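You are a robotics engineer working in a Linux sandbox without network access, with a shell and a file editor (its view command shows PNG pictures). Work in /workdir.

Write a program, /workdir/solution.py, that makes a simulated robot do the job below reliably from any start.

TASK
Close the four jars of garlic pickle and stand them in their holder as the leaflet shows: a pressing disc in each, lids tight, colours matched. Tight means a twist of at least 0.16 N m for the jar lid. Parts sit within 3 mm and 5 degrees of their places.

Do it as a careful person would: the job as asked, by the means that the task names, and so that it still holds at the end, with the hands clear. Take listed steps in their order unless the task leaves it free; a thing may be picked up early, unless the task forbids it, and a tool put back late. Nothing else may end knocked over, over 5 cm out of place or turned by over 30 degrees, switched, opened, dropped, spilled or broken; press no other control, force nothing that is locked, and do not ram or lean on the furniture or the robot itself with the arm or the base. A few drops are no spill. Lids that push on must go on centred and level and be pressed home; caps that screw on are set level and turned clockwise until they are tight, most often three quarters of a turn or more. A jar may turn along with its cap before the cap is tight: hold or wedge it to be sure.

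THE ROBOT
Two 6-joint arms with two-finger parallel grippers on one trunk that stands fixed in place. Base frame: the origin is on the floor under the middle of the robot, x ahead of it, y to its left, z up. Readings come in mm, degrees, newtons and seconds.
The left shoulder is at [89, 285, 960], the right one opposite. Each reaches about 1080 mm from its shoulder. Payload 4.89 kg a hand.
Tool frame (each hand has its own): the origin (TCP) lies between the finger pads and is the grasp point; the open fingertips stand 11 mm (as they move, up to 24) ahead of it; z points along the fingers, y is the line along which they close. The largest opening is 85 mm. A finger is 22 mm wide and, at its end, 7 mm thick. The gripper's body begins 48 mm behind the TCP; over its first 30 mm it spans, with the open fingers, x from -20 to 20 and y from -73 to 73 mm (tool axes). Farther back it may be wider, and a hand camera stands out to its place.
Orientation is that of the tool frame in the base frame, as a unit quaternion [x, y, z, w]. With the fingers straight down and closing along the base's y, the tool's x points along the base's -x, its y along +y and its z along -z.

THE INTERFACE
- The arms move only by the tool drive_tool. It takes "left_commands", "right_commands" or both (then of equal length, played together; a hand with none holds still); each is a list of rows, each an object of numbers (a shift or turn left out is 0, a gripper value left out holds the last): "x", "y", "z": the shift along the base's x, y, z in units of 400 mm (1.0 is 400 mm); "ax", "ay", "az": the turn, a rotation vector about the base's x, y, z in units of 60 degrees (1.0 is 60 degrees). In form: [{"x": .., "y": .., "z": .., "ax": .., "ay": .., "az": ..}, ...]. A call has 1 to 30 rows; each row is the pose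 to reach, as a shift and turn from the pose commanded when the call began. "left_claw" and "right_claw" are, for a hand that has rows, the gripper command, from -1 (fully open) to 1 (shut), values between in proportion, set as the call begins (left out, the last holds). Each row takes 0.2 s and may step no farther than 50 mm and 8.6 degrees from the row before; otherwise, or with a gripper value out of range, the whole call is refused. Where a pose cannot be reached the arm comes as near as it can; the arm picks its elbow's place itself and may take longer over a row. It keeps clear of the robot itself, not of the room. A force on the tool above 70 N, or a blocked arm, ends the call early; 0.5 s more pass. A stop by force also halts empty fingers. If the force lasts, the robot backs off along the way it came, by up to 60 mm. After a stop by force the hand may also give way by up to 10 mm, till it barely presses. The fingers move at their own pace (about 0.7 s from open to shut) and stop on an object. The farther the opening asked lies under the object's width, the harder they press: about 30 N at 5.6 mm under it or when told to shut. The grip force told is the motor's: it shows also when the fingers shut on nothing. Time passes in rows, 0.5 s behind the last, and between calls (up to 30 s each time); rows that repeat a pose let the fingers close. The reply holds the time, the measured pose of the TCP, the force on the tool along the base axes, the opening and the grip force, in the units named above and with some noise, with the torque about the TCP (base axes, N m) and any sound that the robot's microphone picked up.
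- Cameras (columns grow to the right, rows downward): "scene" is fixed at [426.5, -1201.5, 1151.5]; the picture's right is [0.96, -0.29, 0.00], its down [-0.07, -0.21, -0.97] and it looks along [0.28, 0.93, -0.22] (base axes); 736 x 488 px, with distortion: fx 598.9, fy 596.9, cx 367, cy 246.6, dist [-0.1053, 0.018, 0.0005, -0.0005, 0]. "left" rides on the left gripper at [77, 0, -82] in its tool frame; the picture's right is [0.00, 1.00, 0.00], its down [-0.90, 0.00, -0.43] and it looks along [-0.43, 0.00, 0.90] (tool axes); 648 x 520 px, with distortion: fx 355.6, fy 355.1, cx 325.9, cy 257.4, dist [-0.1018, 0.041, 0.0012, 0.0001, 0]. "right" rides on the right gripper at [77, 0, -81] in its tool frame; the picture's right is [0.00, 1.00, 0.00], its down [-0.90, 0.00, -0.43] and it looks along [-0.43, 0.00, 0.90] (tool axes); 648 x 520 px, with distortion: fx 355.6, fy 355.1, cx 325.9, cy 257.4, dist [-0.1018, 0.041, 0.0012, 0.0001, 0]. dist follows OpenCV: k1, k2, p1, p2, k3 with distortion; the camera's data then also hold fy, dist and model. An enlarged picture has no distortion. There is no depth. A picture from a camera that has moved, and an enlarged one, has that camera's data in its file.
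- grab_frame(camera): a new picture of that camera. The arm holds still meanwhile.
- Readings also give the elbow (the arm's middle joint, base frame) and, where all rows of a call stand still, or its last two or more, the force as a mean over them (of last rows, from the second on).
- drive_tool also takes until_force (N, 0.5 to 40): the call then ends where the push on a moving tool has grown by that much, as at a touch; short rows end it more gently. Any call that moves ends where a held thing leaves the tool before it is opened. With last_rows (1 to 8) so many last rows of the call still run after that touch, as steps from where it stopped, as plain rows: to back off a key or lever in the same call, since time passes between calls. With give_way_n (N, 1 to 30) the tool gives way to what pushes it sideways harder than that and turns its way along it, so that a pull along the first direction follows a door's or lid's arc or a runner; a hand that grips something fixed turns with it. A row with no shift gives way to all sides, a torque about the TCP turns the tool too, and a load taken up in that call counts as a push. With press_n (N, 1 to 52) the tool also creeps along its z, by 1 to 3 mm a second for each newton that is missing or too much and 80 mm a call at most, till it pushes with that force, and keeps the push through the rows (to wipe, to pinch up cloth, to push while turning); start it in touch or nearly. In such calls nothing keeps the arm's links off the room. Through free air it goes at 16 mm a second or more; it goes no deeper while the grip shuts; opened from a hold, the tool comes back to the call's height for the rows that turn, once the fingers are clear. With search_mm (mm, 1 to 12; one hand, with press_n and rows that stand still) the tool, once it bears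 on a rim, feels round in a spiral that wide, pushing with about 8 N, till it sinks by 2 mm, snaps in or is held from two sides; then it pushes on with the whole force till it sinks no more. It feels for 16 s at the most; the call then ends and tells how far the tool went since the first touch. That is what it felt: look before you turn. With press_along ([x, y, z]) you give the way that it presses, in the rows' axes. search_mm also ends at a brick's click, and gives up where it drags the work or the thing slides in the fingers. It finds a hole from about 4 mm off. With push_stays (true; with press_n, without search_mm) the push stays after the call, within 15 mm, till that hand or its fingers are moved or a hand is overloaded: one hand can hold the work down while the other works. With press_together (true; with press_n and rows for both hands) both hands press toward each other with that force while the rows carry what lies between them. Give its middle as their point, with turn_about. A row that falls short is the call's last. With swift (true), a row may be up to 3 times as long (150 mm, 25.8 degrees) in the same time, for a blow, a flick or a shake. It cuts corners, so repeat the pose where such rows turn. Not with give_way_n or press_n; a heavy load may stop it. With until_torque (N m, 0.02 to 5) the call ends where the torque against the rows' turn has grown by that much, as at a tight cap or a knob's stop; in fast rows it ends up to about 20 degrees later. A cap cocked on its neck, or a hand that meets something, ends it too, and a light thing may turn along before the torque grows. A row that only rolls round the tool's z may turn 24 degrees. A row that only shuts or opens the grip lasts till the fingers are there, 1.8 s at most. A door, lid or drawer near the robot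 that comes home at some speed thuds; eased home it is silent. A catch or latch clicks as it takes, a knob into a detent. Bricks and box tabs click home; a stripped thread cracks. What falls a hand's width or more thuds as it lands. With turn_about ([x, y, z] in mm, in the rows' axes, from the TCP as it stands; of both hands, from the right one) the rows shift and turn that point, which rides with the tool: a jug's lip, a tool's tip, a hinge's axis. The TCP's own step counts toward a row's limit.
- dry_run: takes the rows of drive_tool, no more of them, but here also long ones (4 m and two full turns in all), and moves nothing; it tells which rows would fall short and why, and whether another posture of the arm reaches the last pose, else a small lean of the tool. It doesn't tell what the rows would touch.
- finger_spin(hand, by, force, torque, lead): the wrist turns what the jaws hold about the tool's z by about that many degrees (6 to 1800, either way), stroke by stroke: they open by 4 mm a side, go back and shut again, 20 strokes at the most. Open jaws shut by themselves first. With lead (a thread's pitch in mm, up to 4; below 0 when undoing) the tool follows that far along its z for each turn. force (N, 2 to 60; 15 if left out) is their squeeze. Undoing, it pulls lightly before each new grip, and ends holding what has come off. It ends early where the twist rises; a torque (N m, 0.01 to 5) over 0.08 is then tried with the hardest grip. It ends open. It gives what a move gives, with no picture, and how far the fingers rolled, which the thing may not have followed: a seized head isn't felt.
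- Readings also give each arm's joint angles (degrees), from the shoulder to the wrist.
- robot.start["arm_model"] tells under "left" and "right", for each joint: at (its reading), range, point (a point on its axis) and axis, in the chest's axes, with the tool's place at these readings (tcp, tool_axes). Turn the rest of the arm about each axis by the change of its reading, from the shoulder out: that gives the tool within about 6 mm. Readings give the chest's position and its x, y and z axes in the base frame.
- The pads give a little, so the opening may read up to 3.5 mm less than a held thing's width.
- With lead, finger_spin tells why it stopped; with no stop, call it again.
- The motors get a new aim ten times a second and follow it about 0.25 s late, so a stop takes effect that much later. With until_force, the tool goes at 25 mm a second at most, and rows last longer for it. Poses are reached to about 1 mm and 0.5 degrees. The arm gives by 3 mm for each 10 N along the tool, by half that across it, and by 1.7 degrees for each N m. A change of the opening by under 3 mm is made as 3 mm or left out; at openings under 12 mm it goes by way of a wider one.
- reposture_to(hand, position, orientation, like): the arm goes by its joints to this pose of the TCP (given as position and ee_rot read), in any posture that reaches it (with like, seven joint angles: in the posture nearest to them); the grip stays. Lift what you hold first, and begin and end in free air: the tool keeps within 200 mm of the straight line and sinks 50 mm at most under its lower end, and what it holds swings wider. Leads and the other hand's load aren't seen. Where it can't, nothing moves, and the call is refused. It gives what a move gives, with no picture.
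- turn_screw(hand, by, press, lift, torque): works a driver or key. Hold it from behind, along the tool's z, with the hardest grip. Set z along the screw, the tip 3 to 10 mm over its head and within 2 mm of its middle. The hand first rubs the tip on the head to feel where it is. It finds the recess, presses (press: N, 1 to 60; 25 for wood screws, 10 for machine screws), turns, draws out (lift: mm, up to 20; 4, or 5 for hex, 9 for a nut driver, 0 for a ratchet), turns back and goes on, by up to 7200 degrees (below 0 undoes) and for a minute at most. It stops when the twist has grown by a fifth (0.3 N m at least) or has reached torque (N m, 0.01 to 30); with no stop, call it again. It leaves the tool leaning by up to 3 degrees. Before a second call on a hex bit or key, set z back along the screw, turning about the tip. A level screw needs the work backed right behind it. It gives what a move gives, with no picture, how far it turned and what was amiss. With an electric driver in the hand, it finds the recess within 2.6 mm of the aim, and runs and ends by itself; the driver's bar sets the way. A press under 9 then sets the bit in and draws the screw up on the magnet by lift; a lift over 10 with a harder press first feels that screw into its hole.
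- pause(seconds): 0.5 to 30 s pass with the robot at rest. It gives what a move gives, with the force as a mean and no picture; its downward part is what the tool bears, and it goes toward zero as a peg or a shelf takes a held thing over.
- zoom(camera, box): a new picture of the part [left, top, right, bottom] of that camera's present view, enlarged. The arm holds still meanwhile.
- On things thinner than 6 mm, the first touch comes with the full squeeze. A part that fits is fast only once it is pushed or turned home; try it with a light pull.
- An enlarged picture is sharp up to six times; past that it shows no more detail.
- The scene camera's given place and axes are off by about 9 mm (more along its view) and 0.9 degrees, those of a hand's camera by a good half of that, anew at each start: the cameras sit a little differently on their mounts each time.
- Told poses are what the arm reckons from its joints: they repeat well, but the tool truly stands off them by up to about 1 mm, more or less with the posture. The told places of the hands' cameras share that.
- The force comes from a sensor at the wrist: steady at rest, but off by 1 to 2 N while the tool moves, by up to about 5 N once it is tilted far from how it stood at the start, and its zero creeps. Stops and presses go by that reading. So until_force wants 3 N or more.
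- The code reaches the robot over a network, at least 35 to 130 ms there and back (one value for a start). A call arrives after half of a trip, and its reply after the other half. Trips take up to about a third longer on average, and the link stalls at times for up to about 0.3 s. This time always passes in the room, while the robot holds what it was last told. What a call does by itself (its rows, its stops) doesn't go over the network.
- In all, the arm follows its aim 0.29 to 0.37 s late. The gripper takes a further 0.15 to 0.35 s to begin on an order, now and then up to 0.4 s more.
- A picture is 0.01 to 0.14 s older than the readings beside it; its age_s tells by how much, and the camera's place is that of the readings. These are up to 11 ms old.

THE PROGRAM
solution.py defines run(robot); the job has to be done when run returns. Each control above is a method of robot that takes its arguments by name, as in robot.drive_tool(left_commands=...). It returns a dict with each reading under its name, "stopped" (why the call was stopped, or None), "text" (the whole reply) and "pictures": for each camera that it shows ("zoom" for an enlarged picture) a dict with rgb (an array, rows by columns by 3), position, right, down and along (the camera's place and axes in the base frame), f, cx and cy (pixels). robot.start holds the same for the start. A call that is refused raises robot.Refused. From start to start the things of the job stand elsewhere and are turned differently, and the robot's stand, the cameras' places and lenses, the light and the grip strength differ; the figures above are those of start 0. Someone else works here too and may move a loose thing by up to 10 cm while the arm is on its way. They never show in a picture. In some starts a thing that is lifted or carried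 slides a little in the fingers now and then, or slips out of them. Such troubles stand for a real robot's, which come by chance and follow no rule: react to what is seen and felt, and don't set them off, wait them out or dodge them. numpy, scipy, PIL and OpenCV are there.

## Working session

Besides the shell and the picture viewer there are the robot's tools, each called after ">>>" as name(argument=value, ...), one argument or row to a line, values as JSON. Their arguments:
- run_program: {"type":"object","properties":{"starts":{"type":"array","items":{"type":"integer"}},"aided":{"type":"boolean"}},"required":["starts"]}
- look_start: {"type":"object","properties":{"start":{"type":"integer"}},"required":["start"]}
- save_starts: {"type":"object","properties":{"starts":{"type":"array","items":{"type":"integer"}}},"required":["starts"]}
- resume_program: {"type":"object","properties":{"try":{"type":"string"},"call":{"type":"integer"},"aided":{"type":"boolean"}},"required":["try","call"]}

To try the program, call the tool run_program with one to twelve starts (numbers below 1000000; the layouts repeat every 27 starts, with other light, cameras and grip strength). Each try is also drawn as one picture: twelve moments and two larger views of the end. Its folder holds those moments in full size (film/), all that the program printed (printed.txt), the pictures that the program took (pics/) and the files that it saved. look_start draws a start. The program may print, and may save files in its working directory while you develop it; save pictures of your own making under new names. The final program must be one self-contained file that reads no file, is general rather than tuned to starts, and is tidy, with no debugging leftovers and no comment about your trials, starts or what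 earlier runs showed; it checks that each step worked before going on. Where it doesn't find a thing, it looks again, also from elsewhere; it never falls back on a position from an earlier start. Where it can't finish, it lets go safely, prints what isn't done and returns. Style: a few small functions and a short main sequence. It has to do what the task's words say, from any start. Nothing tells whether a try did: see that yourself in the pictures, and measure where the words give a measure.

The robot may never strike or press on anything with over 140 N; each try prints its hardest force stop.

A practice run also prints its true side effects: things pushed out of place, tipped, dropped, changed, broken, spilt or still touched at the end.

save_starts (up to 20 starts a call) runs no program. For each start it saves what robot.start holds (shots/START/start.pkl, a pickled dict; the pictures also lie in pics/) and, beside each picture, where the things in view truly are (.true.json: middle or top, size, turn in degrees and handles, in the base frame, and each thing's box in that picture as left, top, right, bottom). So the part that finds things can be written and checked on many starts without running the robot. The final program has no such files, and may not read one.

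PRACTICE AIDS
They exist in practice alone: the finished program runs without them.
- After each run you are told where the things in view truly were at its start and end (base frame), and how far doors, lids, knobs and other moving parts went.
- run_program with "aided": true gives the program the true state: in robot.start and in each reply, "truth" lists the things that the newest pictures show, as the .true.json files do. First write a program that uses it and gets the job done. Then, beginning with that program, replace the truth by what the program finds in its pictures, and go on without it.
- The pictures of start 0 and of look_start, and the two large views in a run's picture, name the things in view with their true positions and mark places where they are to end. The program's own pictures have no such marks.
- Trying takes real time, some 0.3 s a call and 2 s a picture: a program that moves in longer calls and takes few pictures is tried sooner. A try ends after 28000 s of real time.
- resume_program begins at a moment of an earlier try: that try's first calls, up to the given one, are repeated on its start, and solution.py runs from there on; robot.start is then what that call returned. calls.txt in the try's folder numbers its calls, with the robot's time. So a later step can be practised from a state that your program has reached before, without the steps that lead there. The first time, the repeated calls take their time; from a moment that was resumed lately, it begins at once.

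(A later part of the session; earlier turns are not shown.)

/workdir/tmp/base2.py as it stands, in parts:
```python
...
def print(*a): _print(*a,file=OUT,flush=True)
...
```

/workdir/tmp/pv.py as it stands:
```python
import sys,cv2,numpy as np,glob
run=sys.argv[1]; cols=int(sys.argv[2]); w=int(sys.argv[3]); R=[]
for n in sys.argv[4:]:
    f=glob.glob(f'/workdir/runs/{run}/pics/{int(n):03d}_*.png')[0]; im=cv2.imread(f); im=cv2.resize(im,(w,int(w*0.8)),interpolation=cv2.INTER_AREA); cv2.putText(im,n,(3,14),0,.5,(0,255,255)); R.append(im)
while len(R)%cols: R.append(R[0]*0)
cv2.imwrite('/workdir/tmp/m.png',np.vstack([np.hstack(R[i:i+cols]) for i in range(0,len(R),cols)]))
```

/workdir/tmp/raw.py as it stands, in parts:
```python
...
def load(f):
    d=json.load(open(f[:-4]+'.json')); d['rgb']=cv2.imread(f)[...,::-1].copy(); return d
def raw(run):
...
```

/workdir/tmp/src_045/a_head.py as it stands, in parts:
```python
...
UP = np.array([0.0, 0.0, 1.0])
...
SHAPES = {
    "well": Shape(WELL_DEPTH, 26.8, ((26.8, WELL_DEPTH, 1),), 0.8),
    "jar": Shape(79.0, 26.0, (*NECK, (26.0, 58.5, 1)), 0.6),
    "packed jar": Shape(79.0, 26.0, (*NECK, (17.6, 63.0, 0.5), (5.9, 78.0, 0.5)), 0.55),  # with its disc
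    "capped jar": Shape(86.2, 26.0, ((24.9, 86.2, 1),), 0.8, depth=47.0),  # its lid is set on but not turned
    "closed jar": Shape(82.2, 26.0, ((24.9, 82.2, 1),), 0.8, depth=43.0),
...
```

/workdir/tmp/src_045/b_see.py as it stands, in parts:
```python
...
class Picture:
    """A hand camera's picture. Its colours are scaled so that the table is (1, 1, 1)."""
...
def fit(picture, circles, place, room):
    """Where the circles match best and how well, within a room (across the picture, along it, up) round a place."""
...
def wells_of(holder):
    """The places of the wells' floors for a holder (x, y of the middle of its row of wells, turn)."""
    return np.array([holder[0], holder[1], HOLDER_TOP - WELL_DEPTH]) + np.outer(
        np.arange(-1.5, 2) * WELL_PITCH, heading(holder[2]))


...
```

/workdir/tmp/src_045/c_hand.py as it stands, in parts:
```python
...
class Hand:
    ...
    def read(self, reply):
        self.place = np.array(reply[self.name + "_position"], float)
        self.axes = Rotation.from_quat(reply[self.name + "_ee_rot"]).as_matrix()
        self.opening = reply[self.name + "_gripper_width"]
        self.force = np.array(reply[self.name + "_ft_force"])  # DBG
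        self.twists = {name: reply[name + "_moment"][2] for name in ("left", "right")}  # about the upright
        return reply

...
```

```bash
cd /workdir; sed -n 520,1030p solution.py
```

```text
    def go(self, place, angles=None, **options):
        """Move through free air."""
        stopped = self.move(np.array(place, float), angles, **options)
        if stopped or np.linalg.norm(self.place - place) > 6:
            raise Setback(f"the {self.name} hand did not get there: {stopped}")

    def grip(self, opening):
        self.drive([(np.zeros(3), np.zeros(3))], opening)

    def holds(self, thing):
        return abs(self.opening - thing.shape.width + 0.5) < 3

    def rise(self, height):
        if self.place[2] < height - 1:
            self.move(np.r_[self.place[:2], height])

    def picture(self, around=None, radius=0.0):
        """A whole picture, or an enlarged one of what lies within the radius of some points."""
        if around is None:
            data = self.robot.grab_frame(camera=self.name)["pictures"][self.name]
            if self.grey is None:
                self.grey = np.median(data["rgb"][:300].reshape(-1, 3), 0)
            self.view = Picture(data, self.mount, self.grey), self.place, self.axes
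            return Picture(data, self.mount, self.grey)
        last, place, axes = self.view
        points = (np.reshape(around, (-1, 1, 3)) + RING * radius).reshape(-1, 3)
        pixels = last.pixels((points - self.place) @ self.axes @ axes.T + place)
        size = np.array(last.rgb.shape[1::-1])
        half = np.clip((np.ptp(pixels, axis=0) / size).max(), 0.2, 1) * size / 2
        middle = np.clip((pixels.min(0) + pixels.max(0)) / 2, half, size - half)
        box = np.r_[middle - half, middle + half].round().astype(int).tolist()
        data = self.robot.zoom(camera=self.name, box=box)["pictures"]["zoom"]
        return Picture(data, self.mount, self.grey)

    def wrist(self, place, angles):
        """Spheres round the wrist's first joint at this pose, or None if the arm cannot take it."""
        axes = orientation(angles)
        centre = place - 242 * axes[:, 2] - self.shoulder
        bearing = azimuth_of(centre) + self.side * np.degrees(np.arcsin(134 / np.hypot(*centre[:2])))
        across = heading(bearing + 90)
        link = unit(np.cross(axes[:, 2], across))
        joint = centre - 100 * link
        roll = azimuth_of([axes[:, 0] @ link, axes[:, 0] @ across])
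        roll += 360 * round((angles[0] - roll) / 360)  # as far as the last joint is wound
        if np.hypot(joint @ heading(bearing), joint[2]) > 808 or not -349 < self.side * roll < -11:
            return None
        return np.c_[self.shoulder + joint + np.outer([0, 50, 100, 145], self.side * across), np.full(4, 55)]

    def crowding(self, thing, angles, obstacles):
        """How near the hand comes to groups of columns (x, y, radius, top) at a grasp: 0 is free, inf out of reach."""
        tcp = grasp_point(thing, angles)
        wrist = self.wrist(tcp, angles)
        if wrist is None or self.wrist(np.r_[tcp[:2], TRAVEL], angles) is None:
            return np.inf
        spheres = hand_spheres(thing.shape.opening)
        spheres = np.r_[np.c_[tcp + spheres[:, :3] @ orientation(angles).T, spheres[:, 3]], wrist][:, None]
        cost = 0.0
        for columns in obstacles:
            aside = np.linalg.norm(spheres[..., :2] - columns[:, :2], axis=-1) - columns[:, 2]
            gaps = np.hypot(np.maximum(aside, 0), np.maximum(spheres[..., 2] - columns[:, 3], 0)) - spheres[..., 3]
            cost += (10 - gaps.min(initial=10)) ** 2
        return cost


# ---------------------------------------------------------------- handling

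def close_up(hand, shape, place, margin):
    """An enlarged picture of a thing that is within a margin of a place."""
    return hand.picture(place + np.outer([0, shape.height], UP), shape.radius + margin + 4)


def measure(hand, thing, guess, span=12.0, rise=0.0, doubt=0.0):
    """A thing's exact place, up to span aside from a guess and rise above or below it."""
    place, match = fit(close_up(hand, thing.shape, guess, span), thing.shape.circles, guess, (span, span, rise))
    if match < thing.shape.match + doubt:
        raise Setback(f"the {thing} is not where it should be")
    return place


def check_grip(hand, thing):
    if not hand.holds(thing):
        raise Setback(f"the {thing} is not between the fingers")


def hover(hand, thing, angles):
    """Bring the open fingers to a little above a thing."""
    tcp = grasp_point(thing, angles)
    hand.go(np.r_[tcp[:2], TRAVEL], angles, opening=thing.shape.opening)
    hand.go(tcp + (thing.shape.depth + 16) * UP, step=25)


def straddle(hand, thing):
    """Lower the hovering fingers round a thing."""
    tcp = grasp_point(thing, hand.angles)
    hand.go(tcp + (thing.shape.depth + 8) * UP)
    hand.move(tcp, step=4, until_force=4)
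    if hand.place[2] > tcp[2] + 3:
        raise Setback(f"the fingers met something over the {thing}")


@contextmanager
def holding(hand, thing):
    """Grip the thing under the hovering hand; in the end let go of it where it rests, whatever has happened."""
    try:
        straddle(hand, thing)
        hand.grip(0)
        check_grip(hand, thing)
        yield
    except Setback:
        if hand.holds(thing):
            hand.move(np.r_[hand.place[:2], TABLE + 20], step=4, until_force=4)
        raise
    finally:
        hand.grip(thing.shape.release)
        hand.move(hand.place + (thing.shape.depth + 6) * UP, step=10)
        hand.rise(TRAVEL)


def lift(hand, thing):
    hand.go(hand.place + 24 * UP, step=8)
    check_grip(hand, thing)
    hand.go(np.r_[hand.place[:2], TRAVEL], step=25)
    check_grip(hand, thing)


def as_gripped(hand, thing):
    """Where a thing sits in the tool frame once the closing fingers have centred it."""
    place, _ = fit(close_up(hand, thing.shape, thing.place, 3), thing.shape.circles, thing.place, (3, 0.7, 0))
    return (place - hand.place) @ hand.axes


def as_slid(hand, thing, held):
    """Where a thing sits in the tool frame now, for it may have slid between the fingers."""
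    check_grip(hand, thing)
    guess = hand.place + hand.axes @ held
    picture = close_up(hand, thing.shape, guess, 10)
    unmoved = fit(picture, thing.shape.circles, guess, (0.3, 0.3, 0))[1]
    place, match = max((fit(picture, thing.shape.circles, guess - 11 * UP, (0.4, along, 19)) for along in (0.3, 8)),
                       key=lambda found: found[1])
    return (place - hand.place) @ hand.axes if match > unmoved + 0.08 else held


def look_at_seat(hand, thing, held, seat, angles):
    """Measure a seat from as far short of it as lets the camera see it past what the hand holds."""
    axes, ahead = orientation(angles), heading(angles[0])
    camera = axes @ hand.CAMERA
    edges = axes @ held + thing.shape.radius * ahead + np.outer([0, thing.shape.height], UP) - camera
    drop = hand.place[2] + camera[2] - seat.place[2] - seat.shape.height
    short = camera @ ahead + max(edges @ ahead / -edges[:, 2]) * drop + seat.shape.radius + 16
    hand.go(np.r_[seat.place[:2], hand.place[2]] - short * ahead, angles)
    seat.seated = False
    seat.place, seat.seated = measure(hand, seat, seat.place, span=15), True


def set_down(hand, thing, held, place, angles, entry):
    """Lower what the hand holds to a place; over the last entry mm it has to fit."""
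    hand.go(np.r_[(place - orientation(angles) @ held)[:2], hand.place[2]], angles)
    held = as_slid(hand, thing, held)
    tcp = place - orientation(angles) @ held
    hand.go(tcp + (entry + 10) * UP, step=25)
    hand.move(tcp - 4 * UP, step=2.2, until_force=4)
    for easing in ({}, {"search_mm": 4}, {}):
        if hand.place[2] < tcp[2] + 2:
            return
        check_grip(hand, thing)
        hand.press(**easing)
        if (hand.place + hand.axes @ as_slid(hand, thing, held) - place)[2] < 1 + entry / 4:
            return
    raise Setback(f"the {thing} does not go down")


def screw(hand, steady, lid, sweep):
    """Turn a straddled lid clockwise, stroke by stroke, until the hand that steadies its jar feels it go tight."""
    start, rest, twists = hand.angles, hand.twists[steady.name], [0.0]

    def is_tight():  # at the end of the thread the twist jumps, or else the fingers slip
        return twists[-1] > 3 * TIGHT or sum(twist > 1.5 * TIGHT for twist in twists) > 30

    for _ in range(12):
        hand.grip(0)
        check_grip(hand, lid)
        hand.turn(lid.place, -sweep, 4.0, sink=1.0, until_torque=0.15)
        for _ in range(int(hand.angles[0] - start[0] + sweep)):
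            hand.turn(lid.place, -1.0, 2.0)
            twists.append(rest - hand.twists[steady.name])
            if is_tight():
                break
        turned = start[0] - hand.angles[0]
        hand.grip(lid.shape.release)
        lid.place = lid.place - THREAD_PITCH * turned / 360 * UP
        if is_tight():
            return
        hand.turn(lid.place, turned, 7.5)
        hand.go(grasp_point(lid, start), start)
    raise Setback(f"the {lid} does not get tight")


# ---------------------------------------------------------------- the job

TILTS = (25, 32, 40, 47, 54)
AZIMUTHS = np.arange(10, -111, -8.0)  # for the left hand
BENCH = np.array([670.0, 30.0, TABLE])  # where both hands have room round one jar


class Job:
    def __init__(self, robot):
        self.robot = robot
        self.hands = self.left, self.right = Hand(robot, "left"), Hand(robot, "right")
        self.holder = self.leaflet = None
        self.things = {(kind, colour): Thing(kind, colour) for kind in ("jar", "disc", "lid") for colour in COLOURS}
        self.jars = [self.things["jar", colour] for colour in COLOURS]
        self.surveyed = False
        self.missed = None  # where a thing seemed to stand, but a close look or a grasp did not find it

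    def well(self, colour):
        return Thing("well", colour, wells_of(self.holder)[COLOURS.index(colour)])

    def park(self, hand):
        if not is_near(hand.place, (560, hand.side * 430), 10):
            hand.rise(TRAVEL)
            hand.go([560, hand.side * 430, TABLE + 270], hand.own(-30, 20, abs(hand.angles[2])), opening=85)

    def use(self, hand):
        """Get the other hand out of this one's way."""
        self.park(self.right if hand is self.left else self.left)
        hand.rise(TRAVEL)

    def calibrate(self, hand):
        """Find the holder, and from its wells how this hand's camera sits."""
        self.use(hand)
        for x, y in ((720, 100), (680, 0), (760, 200)):
            hand.go([x, 45 + hand.side * y, TABLE + 310], hand.own(0, 15, 0), opening=85)
            holder = find_holder([hand.picture()])
            if holder is None:
                continue
            pictures = []
            for angles in (hand.own(-15, 15, -70), hand.own(-15, 20, 80), hand.own(-45, 25)):
                sight = hand.CAMERA + 250 * np.array([-0.27, 0, 0.96])
                hand.go([holder[0], holder[1] + hand.side * 35, HOLDER_TOP] - orientation(angles) @ sight, angles)
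                pictures.append(hand.picture())
            found = fit_mount(pictures, holder)
            if found:
                hand.mount, self.holder = found
                return
        raise Setback("the holder is not to be seen")

    def scan(self, hand, shift):
        self.use(hand)
        pictures = []
        for x, y in ((590, 110), (730, 90), (860, 100), (860, 370), (730, 390), (590, 370)):
            hand.go([x - shift / 2, 45 + hand.side * (y + shift), TABLE + 310], hand.own(y / 12 - 45, 25), opening=85)
            pictures.append(hand.picture())
        return pictures

    def survey(self, shift):
        """Look over the whole table with both hands, from places that are shifted by so much."""
        pictures = []
        for hand in self.hands:
            if not hand.mount.any():
                self.calibrate(hand)
            pictures += self.scan(hand, shift)
        holder = find_holder(pictures)
        if holder is not None and abs(wells_of(holder) - wells_of(self.holder)).max() > 6:
            self.holder = holder
        for jar in self.jars:
            if jar.seated:
                jar.place = self.well(jar.colour).place
        self.leaflet = find_leaflet(pictures, self.holder)
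        things = [thing for thing in self.things.values() if not thing.seated]
        for thing in things:
            thing.place, thing.axis, thing.doubtful = None, None, False
        dropped_in = self.locate_in_jars(pictures)
        self.locate(pictures, [thing for thing in things if thing not in dropped_in])
        self.surveyed, self.missed = True, None

    def locate_in_jars(self, pictures):
        """The discs that have dropped into their jars. One that a close look has missed there lies overturned."""
        found = []
        for jar in self.jars:
            if jar.kind == "jar" and shows_disc(pictures, jar):
                found.append(self.things["disc", jar.colour])
                if is_near(jar.place, self.missed, 6):
                    find_overturned(pictures, cells_near(jar.place, 9), found[-1], jar.place[2] + PICKLE_LEVEL - TABLE)
        return found

    def locate(self, pictures, things):
        """Find things on the table, whether they stand or have fallen over."""
        along, across = holder_axes(self.holder, GRID)
        table = cv2.dilate(np.uint8(self.leaflet), np.ones((15, 15))) == 0
        free = table & ((abs(along) > 160) | (abs(across + 8) > 56))
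        for thing in things:
            if thing.kind.endswith("jar"):
                find_fallen(pictures, table, thing)
        find_loose(pictures, free & clear_of(things), [thing for thing in things if thing.place is None])
        for thing in things:
            if thing.kind == "disc" and (thing.place is None or is_near(thing.place, self.missed, 6)):
                thing.place = None
                find_overturned(pictures, free & clear_of(things), thing)
            elif thing.kind in ("capped jar", "closed jar") and thing.place is None:
                find_perched(pictures, self.well(thing.colour).place, thing)
            elif thing.kind == "lid" and thing.place is None:
                if is_near(self.well(thing.colour).place, self.missed, 15):  # so it has not dropped onto its jar
                    find_stray(pictures, table, thing)
            elif thing.kind == "lid" and shows_inside(pictures, thing):
                thing.place, thing.axis = thing.place + thing.shape.height * UP, -UP

    def obstacles(self, exempt):
        """Everything on the table but what stands at one place, as groups of upright columns (x, y, radius, top)."""
        groups = [np.array([[*t.place[:2], t.shape.radius, t.place[2] + t.shape.height]]) for t in self.things.values()
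                  if t.place is not None and not is_near(t.place, exempt, 15)]
        along, across = holder_axes(self.holder, GRID)
        block = ((abs(along) < 150) & (abs(across + 8) < 46)) * (HOLDER_TOP - TABLE)
        for heights in (block, np.minimum(np.cumsum(self.leaflet, 0) * CELL * 1.4, 270)):
            cells, tops = GRID[::4, ::4], heights[::4, ::4]
            groups.append(np.c_[cells[tops > 0][:, :2], np.full((tops > 0).sum(), 4), TABLE + tops[tops > 0]])
        return groups

    def plan(self, thing, *places):
        """The hand, and its angles at each place, that carry a thing upright with the most room."""
        best = (np.inf,)
        for tilt in TILTS:
            for hand in self.hands:
                cost, poses = 1.5 * (tilt - TILTS[0]) - 0.01 * hand.side * sum(p[1] - 45 for p in places), []
                for place in places:
                    if cost >= best[0]:
                        break
                    obstacles, there = self.obstacles(place), replace(thing, place=place)
                    costs = [hand.crowding(there, hand.own(azimuth, tilt), obstacles) + 0.02 * abs(azimuth + 45)
                             for azimuth in AZIMUTHS]
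                    cost += min(costs)
                    poses.append(hand.own(AZIMUTHS[np.argmin(costs)], tilt))
                if cost < best[0]:
                    best = (cost, hand, *poses)
        if best[0] == np.inf:
            raise Setback("it is out of reach")
        self.use(best[1])
        return best[1:]

    def carry(self, thing, seat, rise=0.0, entry=0.0):
        """Move a thing to a rise over a seat's place, or else leave it where it was; then look that it is there."""
        if thing.place is None:  # not on the table, so it may have got there already
            hand, angles = self.plan(thing, seat.place + rise * UP)
            hand.go(np.r_[seat.place[:2], TRAVEL], angles, opening=thing.shape.opening)
            self.missed = seat.place
            thing.place, self.missed = measure(hand, thing, seat.place + rise * UP, span=6, doubt=0.1), None
            return
        hand, at_thing, at_seat = self.plan(thing, thing.place, seat.place + rise * UP)
        hover(hand, thing, at_thing)
        thing.seated, self.missed = False, thing.place
        thing.place = measure(hand, thing, thing.place)
        with holding(hand, thing):
            self.missed = None
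            held = as_gripped(hand, thing)
            try:
                lift(hand, thing)
                held = as_slid(hand, thing, held)
                hand.rise(OVER_JARS - (hand.axes @ held)[2])
                if seat.kind in SHAPES:
                    look_at_seat(hand, thing, held, seat, at_seat)
                set_down(hand, thing, held, seat.place + rise * UP, at_seat, entry)
            except Setback:
                if hand.holds(thing):
                    hand.rise(max(TRAVEL, OVER_JARS - (hand.axes @ held)[2]))
                    set_down(hand, thing, held, thing.place, at_thing, WELL_DEPTH)
                raise
        thing.place = measure(hand, thing, seat.place + rise * UP, span=6)

    def plan_righting(self, thing, spot):
        """The hand, its angles at a fallen thing, and the tilt that stands it up; 0 if it has to be regrasped."""
        sure = not thing.doubtful or abs(thing.place[0] - BENCH[0]) < 40
        best, obstacles = (np.inf,), self.obstacles(thing.place)
        for hand, azimuth, tilt in product(self.hands, range(-370, -30, 10), range(-45, 50, 5)):
            angles = hand.own(azimuth, tilt)
            askew = abs(thing.axis @ heading(angles[0] + 90))
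            if askew > 0.4 or hand.wrist(np.r_[spot[:2], TRAVEL], angles * [1, 0, 1]) is None:
                continue
            fall = (azimuth_of([thing.axis[2], thing.axis @ heading(angles[0])]) + 135) % 360 - 135
            final = tilt + fall - thing.shape.slack
            final, cost = (final, final ** 2 / 100) if sure and 0 < final <= 75 else (0, 200)
            cost += hand.crowding(thing, angles, obstacles) + 150 * askew + tilt ** 2 / 70
            if cost < best[0]:
                best = (cost, hand, angles, final)
        if best[0] == np.inf:
            raise Setback(f"the fallen {thing} is out of reach")
        self.use(best[1])
        return best[1:]

    def set_upright(self, thing):
        """Stand a fallen thing at a free spot, or lay it there so that the next grasp can."""
        others = [t.place for t in self.things.values() if t is not thing and t.place is not None]
        spot = max((BENCH + [0, y, 0] for y in (0, 90, -90)),
                   key=lambda spot: min([100] + [np.linalg.norm(spot - place) for place in others]))
        if thing.kind == "disc" and thing.place[2] > HOLDER_TOP:  # in its jar, where only its rim stands out
            jar, azimuth = self.things["jar", thing.colour], azimuth_of(thing.axis)
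            pinch = jar.place + (jar.shape.height + 3) * UP - 6 * heading(azimuth)
            thing = Thing("rim", thing.colour, pinch, axis=heading(azimuth + 90), doubtful=True)
        hand, angles, tilt = self.plan_righting(thing, spot)
        above, self.surveyed = np.r_[spot[:2], TRAVEL], False
        hand.go(above, hand.own(-45, 0))
        hand.go(above, angles * [1, 0, 1])
        hover(hand, thing, angles)
        with holding(hand, thing):
            lift(hand, thing)
            for angles in (angles * [1, 0, 1], hand.own(-40, 0), hand.own(-40, tilt)):
                hand.go(above, angles)
                check_grip(hand, thing)
            hand.go(spot + 90 * UP, step=25)
            hand.move(spot + 20 * UP, step=3, until_force=4)
        hand.go(hand.place, hand.own(-40, TILTS[0]))

    def stand(self, jar):
        self.carry(jar, self.well(jar.colour), entry=WELL_DEPTH)
        jar.seated = True

    def add_disc(self, jar):
        self.carry(self.things["disc", jar.colour], jar, PICKLE_LEVEL, 19.0)
        del self.things["disc", jar.colour]
        jar.kind = "packed jar"

    def add_lid(self, jar):
        self.carry(self.things["lid", jar.colour], jar, LID_LOOSE, 7.0)
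        del self.things["lid", jar.colour]
        jar.kind = "capped jar"

    def tighten(self, jar):
        """Take a jar out to where the right hand can hold it while the left turns its lid."""
        left, right = self.hands
        if jar.place is None:
            self.stand(jar)
        if not is_near(jar.place, BENCH, 15):
            self.carry(jar, Thing("bench", "", BENCH))
        lid = Thing("lid", jar.colour, jar.place + (LID_LOOSE - 2) * UP)
        self.use(left)
        hover(left, lid, left.own(-65, TILTS[0]))
        lid.place = measure(left, lid, lid.place, rise=4)
        angles = right.own(-80, 50, 0)
        along = orientation(angles)[:, 2]
        tcp = np.r_[lid.place[:2], TABLE + 35] - 8 * along
        aside = tcp - 100 * along + [0, -80, 80]
        right.go(aside, angles, opening=80)
        try:
            right.go(tcp - 70 * along)
            right.move(tcp, step=5, until_force=5)
            right.grip(0)
            check_grip(right, jar)
            lid.place = measure(left, lid, lid.place, span=6, rise=2)
            straddle(left, lid)
            screw(left, right, lid, sweep=60.0)
        finally:
            left.grip(lid.shape.opening)
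            right.grip(80)
            right.move(tcp - 70 * along, step=15)
            right.go(aside)
            right.go([560, -430, TABLE + 270], right.own(-30, 20))
            left.move(np.r_[left.place[:2], TABLE + 130], step=10)
        if measure(left, lid, lid.place, span=6, rise=6)[2] > TABLE + LID_TIGHT + 2.5:
            raise Setback(f"the {lid} is stiff but not down")
        jar.kind = "closed jar"

    def to_do(self):
        """The steps that can be taken now, each with its thing: first what has gone amiss, then as in the leaflet."""
        stages = (("jar", self.add_disc), ("packed jar", self.add_lid), ("capped jar", self.tighten))
        return ([(self.set_upright, thing) for thing in self.things.values() if thing.axis is not None]
                + [(self.stand, jar) for jar in self.jars if not jar.seated and jar.kind != "capped jar"]
                + [(step, jar) for kind, step in stages for jar in self.jars if jar.kind == kind])

    def work(self):
        """Take step after step, with a new look over the table after each setback. Tells whether all is done."""
        for shift in (0, 0, 40, -40) * 6:
            try:
                if not self.surveyed:
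                    self.survey(shift)
                while self.surveyed and self.to_do():
                    step, thing = self.to_do()[0]
                    step(thing)
                if self.surveyed:
                    return True
            except (Setback, self.robot.Refused) as setback:
                print(f"Setback: {setback}.")
                self.surveyed = False
                for hand in self.hands:
                    hand.rise(TRAVEL)
        return False

    def finish(self):
        """Take the hands clear and tell how far each jar has got."""
        for hand in self.hands:
            with suppress(Setback, self.robot.Refused):
                self.park(hand)
        lacks = {"jar": "a disc and a lid", "packed jar": "a lid", "capped jar": "a tight lid"}
        for jar in self.jars:
            if jar.kind in lacks:
                print(f"Not done: the {jar.colour} jar lacks {lacks[jar.kind]}.")
            if not jar.seated:
                print(f"Not done: the {jar.colour} jar is not in its well.")


def run(robot):
    job = Job(robot)
    if job.work():
        for jar in job.jars:  # look once more that each is in its well
            jar.seated, jar.place = False, None
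        job.work()
    job.finish()
```

```bash
cd /workdir; cat > tmp/allz.py <<'EOF'
import sys,cv2,numpy as np,glob,os
run=sys.argv[1]; lo,hi=int(sys.argv[2]),int(sys.argv[3]); out=sys.argv[4]; w=150; cols=12; R=[]
for f in sorted(glob.glob(f'/workdir/runs/{run}/pics/*_zoom.png'),key=lambda f:int(os.path.basename(f).split('_')[0])):
    n=int(os.path.basename(f).split('_')[0])
    if lo<=n<=hi:
        im=cv2.resize(cv2.imread(f),(w,int(w*0.8)),interpolation=cv2.INTER_AREA); cv2.putText(im,str(n),(3,14),0,.5,(0,255,255)); R.append(im)
while len(R)%cols: R.append(R[0]*0)
cv2.imwrite(out,np.vstack([np.hstack(R[i:i+cols]) for i in range(0,len(R),cols)]))
EOF
python3 tmp/allz.py 045_start215 265 520 tmp/m215.png; python3 tmp/allz.py 045_start219 155 400 tmp/m219.png; python3 tmp/allz.py 045_start223 178 370 tmp/m223.png
```

```text
(no output)
```

View /workdir/tmp/m215.png

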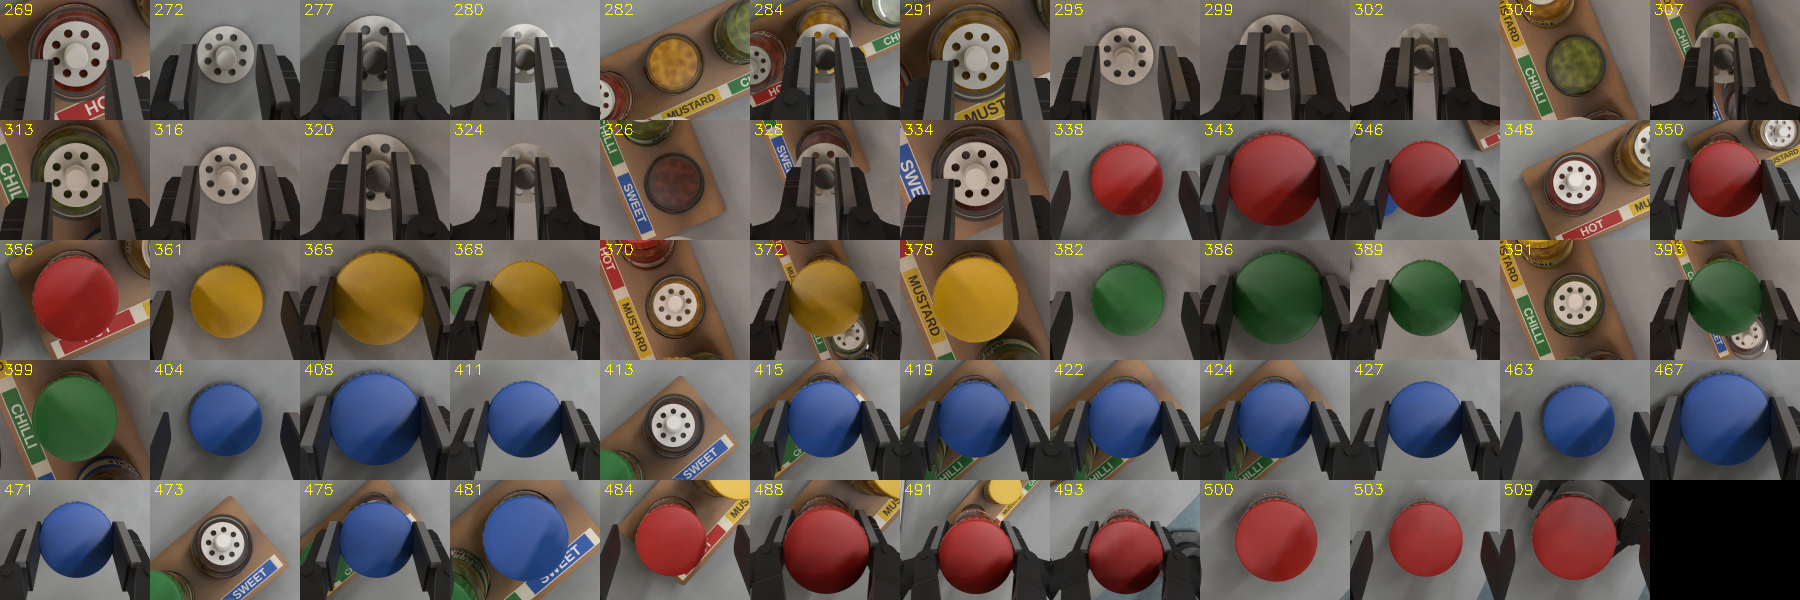

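View /workdir/tmp/m219.png

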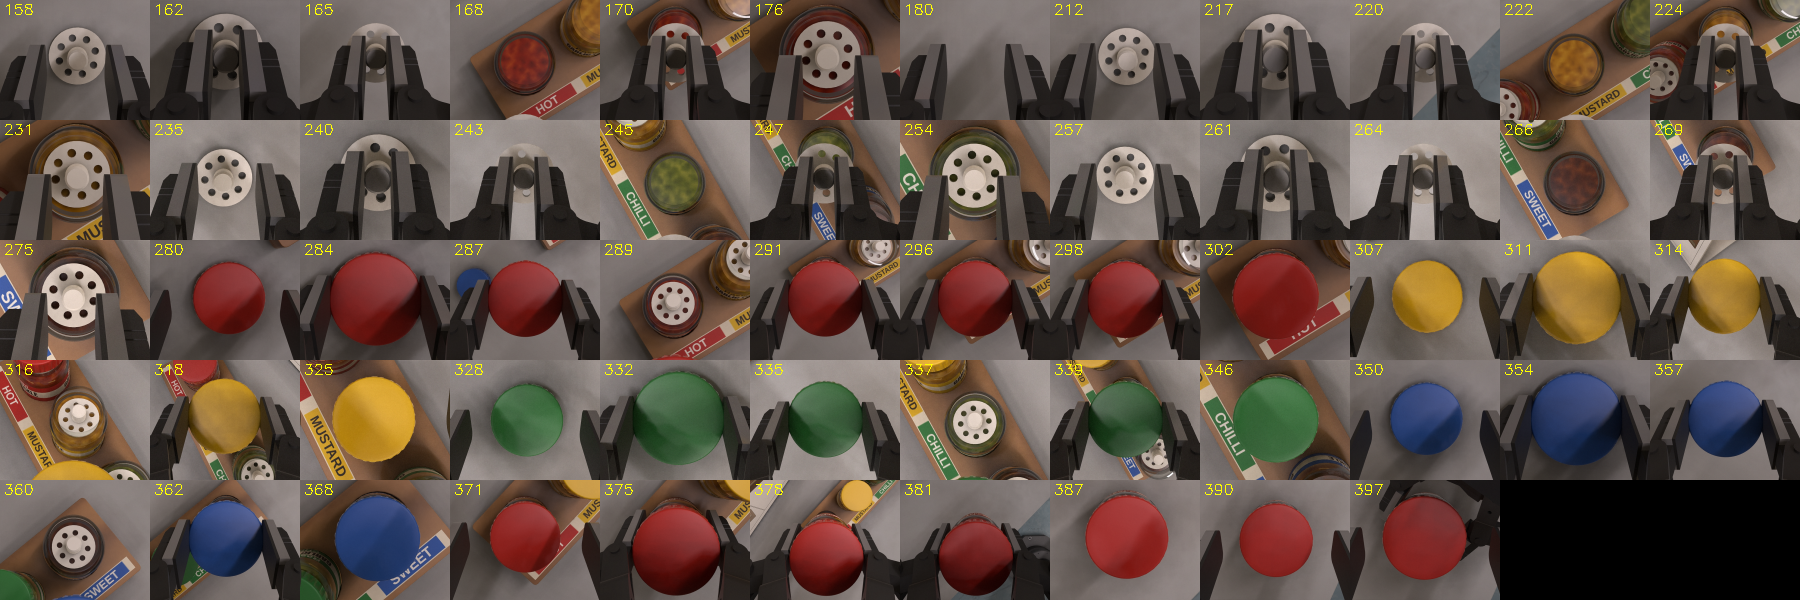

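View /workdir/tmp/m223.png

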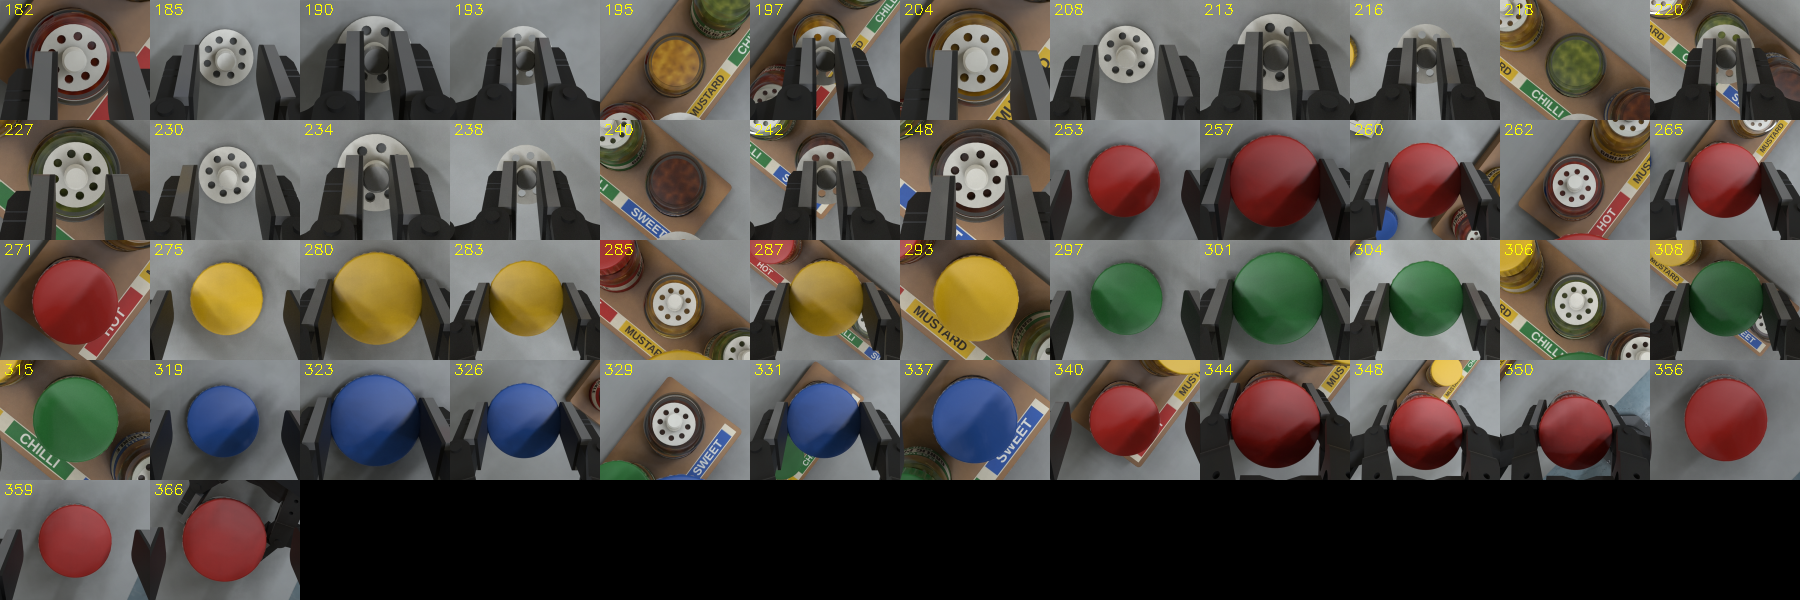

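```bash
cd /workdir; grep -nE '^ *(41[0-9]|42[0-9]|43[0-2]|47[3-9]|48[01])\b' runs/045_start215/calls.txt | cut -c1-330
```

```text
410:410 610.7 s grab_frame
411:411 612.4 s drive_tool
412:412 612.5 s grab_frame
413:413 614.2 s drive_tool
414:414 614.2 s grab_frame
415:415 619.1 s drive_tool
416:416 622.1 s drive_tool
417:417 624.0 s drive_tool
418:418 624.0 s zoom
419:419 625.1 s drive_tool
420:420 627.2 s drive_tool
421:421 629.1 s drive_tool
422:422 629.2 s zoom
423:423 630.9 s drive_tool
424:424 632.9 s drive_tool
425:425 633.0 s zoom
426:426 635.9 s drive_tool
427:427 636.0 s zoom
428:428 637.3 s drive_tool
429:429 637.4 s zoom
430:430 638.9 s drive_tool
431:431 641.5 s drive_tool
432:432 642.8 s drive_tool
473:473 714.8 s drive_tool
474:474 715.9 s drive_tool
475:475 717.8 s drive_tool
476:476 721.8 s drive_tool
477:477 723.1 s drive_tool
478:478 725.6 s drive_tool
479:479 726.6 s drive_tool
480:480 728.5 s drive_tool
481:481 732.6 s drive_tool
```

```bash
cd /workdir; cat tmp/raw.py; echo ------; cat tmp/mkres.py; echo ------; cat tmp/expb.sh; echo -----; cat build.sh; echo -----; cat src/z_dbg.py | head -120; cat runs/045_start215/pics/415_zoom.json
```

```text
# offline access to the pictures of a final-build run
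exec(open('/workdir/tmp/off.py').read())
import json,os
def dbg(*a): pass
def load(f):
    d=json.load(open(f[:-4]+'.json')); d['rgb']=cv2.imread(f)[...,::-1].copy(); return d
def raw(run):
    F=sorted(glob.glob(f'/workdir/runs/{run}/pics/*.png'),key=lambda f:int(os.path.basename(f).split('_')[0]))
    F=[f for f in F if not os.path.basename(f).startswith('000')]
    cal={}; scans={}
    for h in ('left','right'):
        W=[f for f in F if f.endswith(h+'.png')]; D=[load(f) for f in W[:4]]
        grey=np.median(D[0]['rgb'][:300].reshape(-1,3),0); P=[Picture(d,np.zeros(6),grey) for d in D]
        m,holder=fit_mount(P[1:],find_holder(P[:1])); cal[h]=(m,grey); scans[h]=W[4:]
    def survey(i): return [Picture(load(f),*cal[h]) for h in cal for f in scans[h][6*i:6*i+6]]
    return cal,holder,survey,[[int(os.path.basename(f).split('_')[0]) for f in scans[h][::6]] for h in cal],F
------
# prints the harness line for resuming a final-build run
exec(open('/workdir/tmp/raw.py').read())
cal,holder,survey,idx,F=raw(sys.argv[1])
print(f"    job = resumed(robot, {[cal[h][0].round(3).tolist() for h in cal]}); job.holder = np.array({holder.round(2).tolist()})")
print(f"    job.left.grey, job.right.grey = np.array({[cal[h][1].tolist() for h in cal]})")
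------
#!/bin/bash
# practice build: sources + a test routine
cd /workdir; cat src/[a-z]_*.py tmp/exp_head.py $1 > solution.py; python3 -m py_compile solution.py; rm -rf __pycache__
-----
#!/bin/bash
cd /workdir
if [ "$1" = final ]; then cat src/[a-y]_*.py | grep -v '# DBG$' > solution.py; else cat src/[a-z]_*.py > solution.py; fi
python3 -m py_compile solution.py && rm -rf __pycache__ && wc -l solution.py
-----


import pickle, time
np.set_printoptions(precision=1, suppress=True, linewidth=200)
OUT = open("out.txt", "w"); LOG = []; STATE = {"clock": 0, "truth": None, "calls": 0}
def dbg(*a): print(f"{STATE['clock']:.0f}", *a, file=OUT, flush=True)
class Spy:
    def __init__(s, robot): s._r = robot; s.start = robot.start; s.Refused = robot.Refused
    def __getattr__(s, n):
        def call(**k):
            r = getattr(s._r, n)(**k); STATE["calls"] += 1
            if "clock" in r: STATE["clock"] = r["clock"]
            if n in ("grab_frame", "zoom"): STATE["truth"] = r.get("truth")
            return r
        return call
def dbg_reply(hand, r):
    extra = {k: v for k, v in r.items() if not k.startswith(("left", "right", "chest", "text", "truth", "pictures", "clock", "stopped"))}
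    st = r["stopped"]
    if st and ("as much as was asked" in st or "amount asked" in st) and "(hand" not in st: st = None
    if extra or st: dbg("  !", hand.name, f"call {STATE['calls']}", st or "", extra or "")
def dbg_pic(hand, data):
    d = dict(data); d["rgb"] = cv2.imencode(".png", data["rgb"])[1]
    LOG.append(dict(hand=hand.name, cam=d, mount=hand.mount, grey=hand.grey, place=hand.place, axes=hand.axes, angles=hand.angles, opening=hand.opening, truth=STATE["truth"], call=STATE["calls"]))
def nearest(kind, place):
    T = [t for t in STATE["truth"] or [] if t["name"].endswith(kind.split()[-1])]
    return min(T, key=lambda t: np.hypot(*(np.array(t["centre"][:2]) - place[:2]))) if T else None
def versus(kind, place):
    t = nearest(kind, place)
    return "" if t is None else f"err {place - [*t['centre'][:2], t['foot_top_z'][0]]} tilt {t['tilt']} yaw {t['yaw']:.0f}"
def dbg_fit(tag, thing, guess, place, strength, un=None):
    LOG[-1].update(tag=tag, kind=thing.kind, colour=thing.colour, guess=guess, found=place)
    dbg(f"{tag}#{len(LOG)-1} c{STATE['calls']}", thing, place, "moved", place - guess, f"s {strength:.2f}" + (f" was {un:.2f}" if un else ""), versus(thing.kind, place))
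def dbg_tag(t): LOG[-1]["tag"] = t
def dbg_survey(job):
    dbg(f"survey#{len(LOG)-1}", [(t.kind, t.colour, int(t.place[0]), int(t.place[1])) for t in job.things.values() if t.place is not None and not t.seated])
def dbg_truth(job, place):
    T = job.robot.grab_frame(camera="scene").get("truth") or []
    dbg("truth", [(t["name"].split()[-1], *[int(x) for x in t["centre"]], int(t["yaw"]), t["tilt"]) for t in T if place is None or np.hypot(*(np.array(t["centre"][:2]) - place[:2])) < 20])
_run = run
def run(robot):
    t = time.time()
    try: _run(Spy(robot))
    finally:
        dbg("end; calls", STATE["calls"], "real", round(time.time() - t)); pickle.dump(LOG, open("log.pkl", "wb"))
{"position": [846.8, -79.1, 1024.0], "right": [-0.884, -0.4675, -0.007], "down": [-0.4675, 0.8839, 0.0115], "along": [0.0008, 0.0135, -0.9999], "f": 795.5, "cx": 299.8, "cy": 49.0, "age_s": 0.113}
```

```bash
cd /workdir; python3 tmp/pv.py 045_start215 4 440 411 413 415 419 422 424 475 481
```

```text
(no output)
```

View /workdir/tmp/m.png

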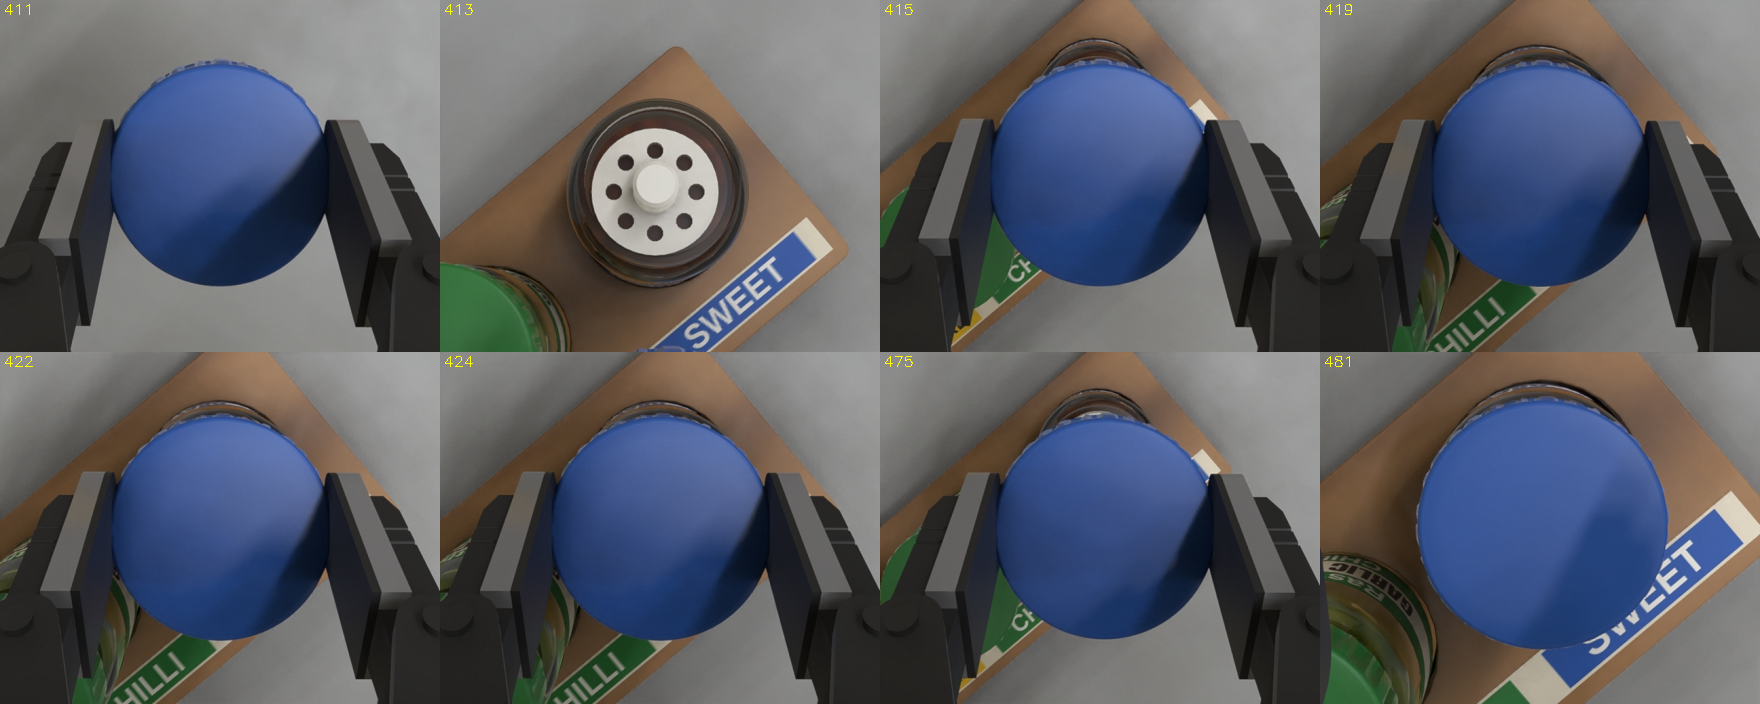

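```bash
cd /workdir; cat tmp/off.py; cat > tmp/lidcase.py <<'EOF'
exec(open('/workdir/tmp/raw.py').read())
np.set_printoptions(precision=2,suppress=True,linewidth=200)
run=sys.argv[1]; hand=sys.argv[2]; k=int(sys.argv[3])
cal,holder,survey,idx,F=raw(run)
well=wells_of(holder)[k]; print('well',well,'mount',cal[hand][0])
for a in sys.argv[4:]:
    n,kind=a.split(':'); f=[f for f in F if int(os.path.basename(f).split('_')[0])==int(n)][0]
    p=Picture(load(f),*cal[hand])
    if kind in('J','j','w'):
        sh={'J':'packed jar','j':'jar','w':'well'}[kind]
        pl,m=fit(p,SHAPES[sh].circles,well,(15,15,0)); print(n,kind,'cam',p.place,'jar',pl,round(m,2))
        for c in SHAPES[sh].circles: q,m=fit(p,(c,),pl,(2,2,0)); print('      ',c,q-pl,round(m,2))
    elif kind=='d':
        pl,m=fit(p,SHAPES['disc'].circles,well+60*UP,(6,6,0)); print(n,kind,'cam',p.place,'disc',pl,round(m,2))
    else:
        z=float(kind); pl,m=fit(p,SHAPES['lid'].circles,np.r_[well[:2],z],(6,6,5)); print(n,'cam',p.place,'lid',pl,round(m,2))
EOF
python3 tmp/lidcase.py 045_start215 right 3 413:J 415:852 419:826 422:826 424:826 473:J 475:852 481:819
```

```text
import pickle,time,sys,glob
exec(open('/workdir/src/a_head.py').read()+open('/workdir/src/b_see.py').read())
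sys.path.insert(0,'/workdir/tmp')
np.set_printoptions(precision=2,suppress=True,linewidth=200)
def log(run):
    L=pickle.load(open(f'/workdir/runs/{run}/log.pkl','rb'))
    for l in L: l['cam']['rgb']=cv2.imdecode(l['cam']['rgb'],1)
    return L
def pic(l,mount=None): return Picture(l['cam'],l['mount'] if mount is None else mount,l['grey'])
def sheet(ims,cols,w,out='/workdir/tmp/m.png',tags=None):
    R=[]
    for i,im in enumerate(ims):
        im=cv2.resize(np.ascontiguousarray(im[...,::-1]),(w,int(w*ims[0].shape[0]/ims[0].shape[1])),interpolation=cv2.INTER_AREA)
        cv2.putText(im,str(tags[i] if tags else i),(3,13),0,.45,(0,255,255)); R.append(im)
    while len(R)%cols: R.append(R[0]*0)
    cv2.imwrite(out,np.vstack([np.hstack(R[i:i+cols]) for i in range(0,len(R),cols)]))
def draw(l,circles,place,col=(0,255,255),im=None):
    p=pic(l); im=l['cam']['rgb'].copy() if im is None else im
    for r,h in circles:
        for u in p.pixels(place+h*UP+RING[::2]*r): cv2.circle(im,(int(u[0]*16),int(u[1]*16)),12,col,-1,cv2.LINE_AA,4)
    return im
def true(l,kind,near):
    T=[t for t in l['truth'] if t['name'].endswith(kind)]
    t=min(T,key=lambda t:np.hypot(*(np.array(t['centre'][:2])-near[:2]))); return np.array([*t['centre'][:2],t['foot_top_z'][0]])
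well [831.84 -52.62 746.  ] mount [-2.23 -3.19 -7.41  0.14  0.15 -0.55]
413 J cam [ 820.02  -23.37 1031.49] jar [831.85 -54.91 746.  ] 0.7
       (19.0, 66.0, 1) [0.02 2.3  0.  ] 0.79
       (19.2, 79.0, 1) [0.38 0.21 0.  ] 0.95
       (21.6, 79.0, 1) [-0.75  1.35  0.  ] 0.9
       (17.6, 63.0, 0.5) [1.26 0.08 0.  ] 0.68
       (5.9, 78.0, 0.5) [ 1.13 -0.25  0.  ] 0.66
415 cam [ 850.26  -80.98 1031.39] lid [827.58 -53.64 858.19] 0.49
419 cam [850.69 -77.95 964.51] lid [831.91 -52.75 830.14] 1.2
422 cam [852.09 -77.92 964.42] lid [833.47 -52.59 830.54] 1.22
424 cam [851.89 -77.4  964.52] lid [833.28 -52.47 830.47] 1.22
473 J cam [ 819.93  -23.5  1031.48] jar [832.9  -54.06 746.  ] 0.71
       (19.0, 66.0, 1) [-0.26 -0.03  0.  ] 0.95
       (19.2, 79.0, 1) [ 1.26 -0.22  0.  ] 0.95
       (21.6, 79.0, 1) [-1.05  1.7   0.  ] 0.86
       (17.6, 63.0, 0.5) [ 0.85 -1.28  0.  ] 0.58
       (5.9, 78.0, 0.5) [ 0.23 -0.9   0.  ] 0.66
475 cam [ 850.51  -76.93 1031.88] lid [826.4  -50.76 856.86] 0.46
481 cam [ 851.45  -78.84 1031.16] lid [833.22 -53.27 825.29] 1.27
```

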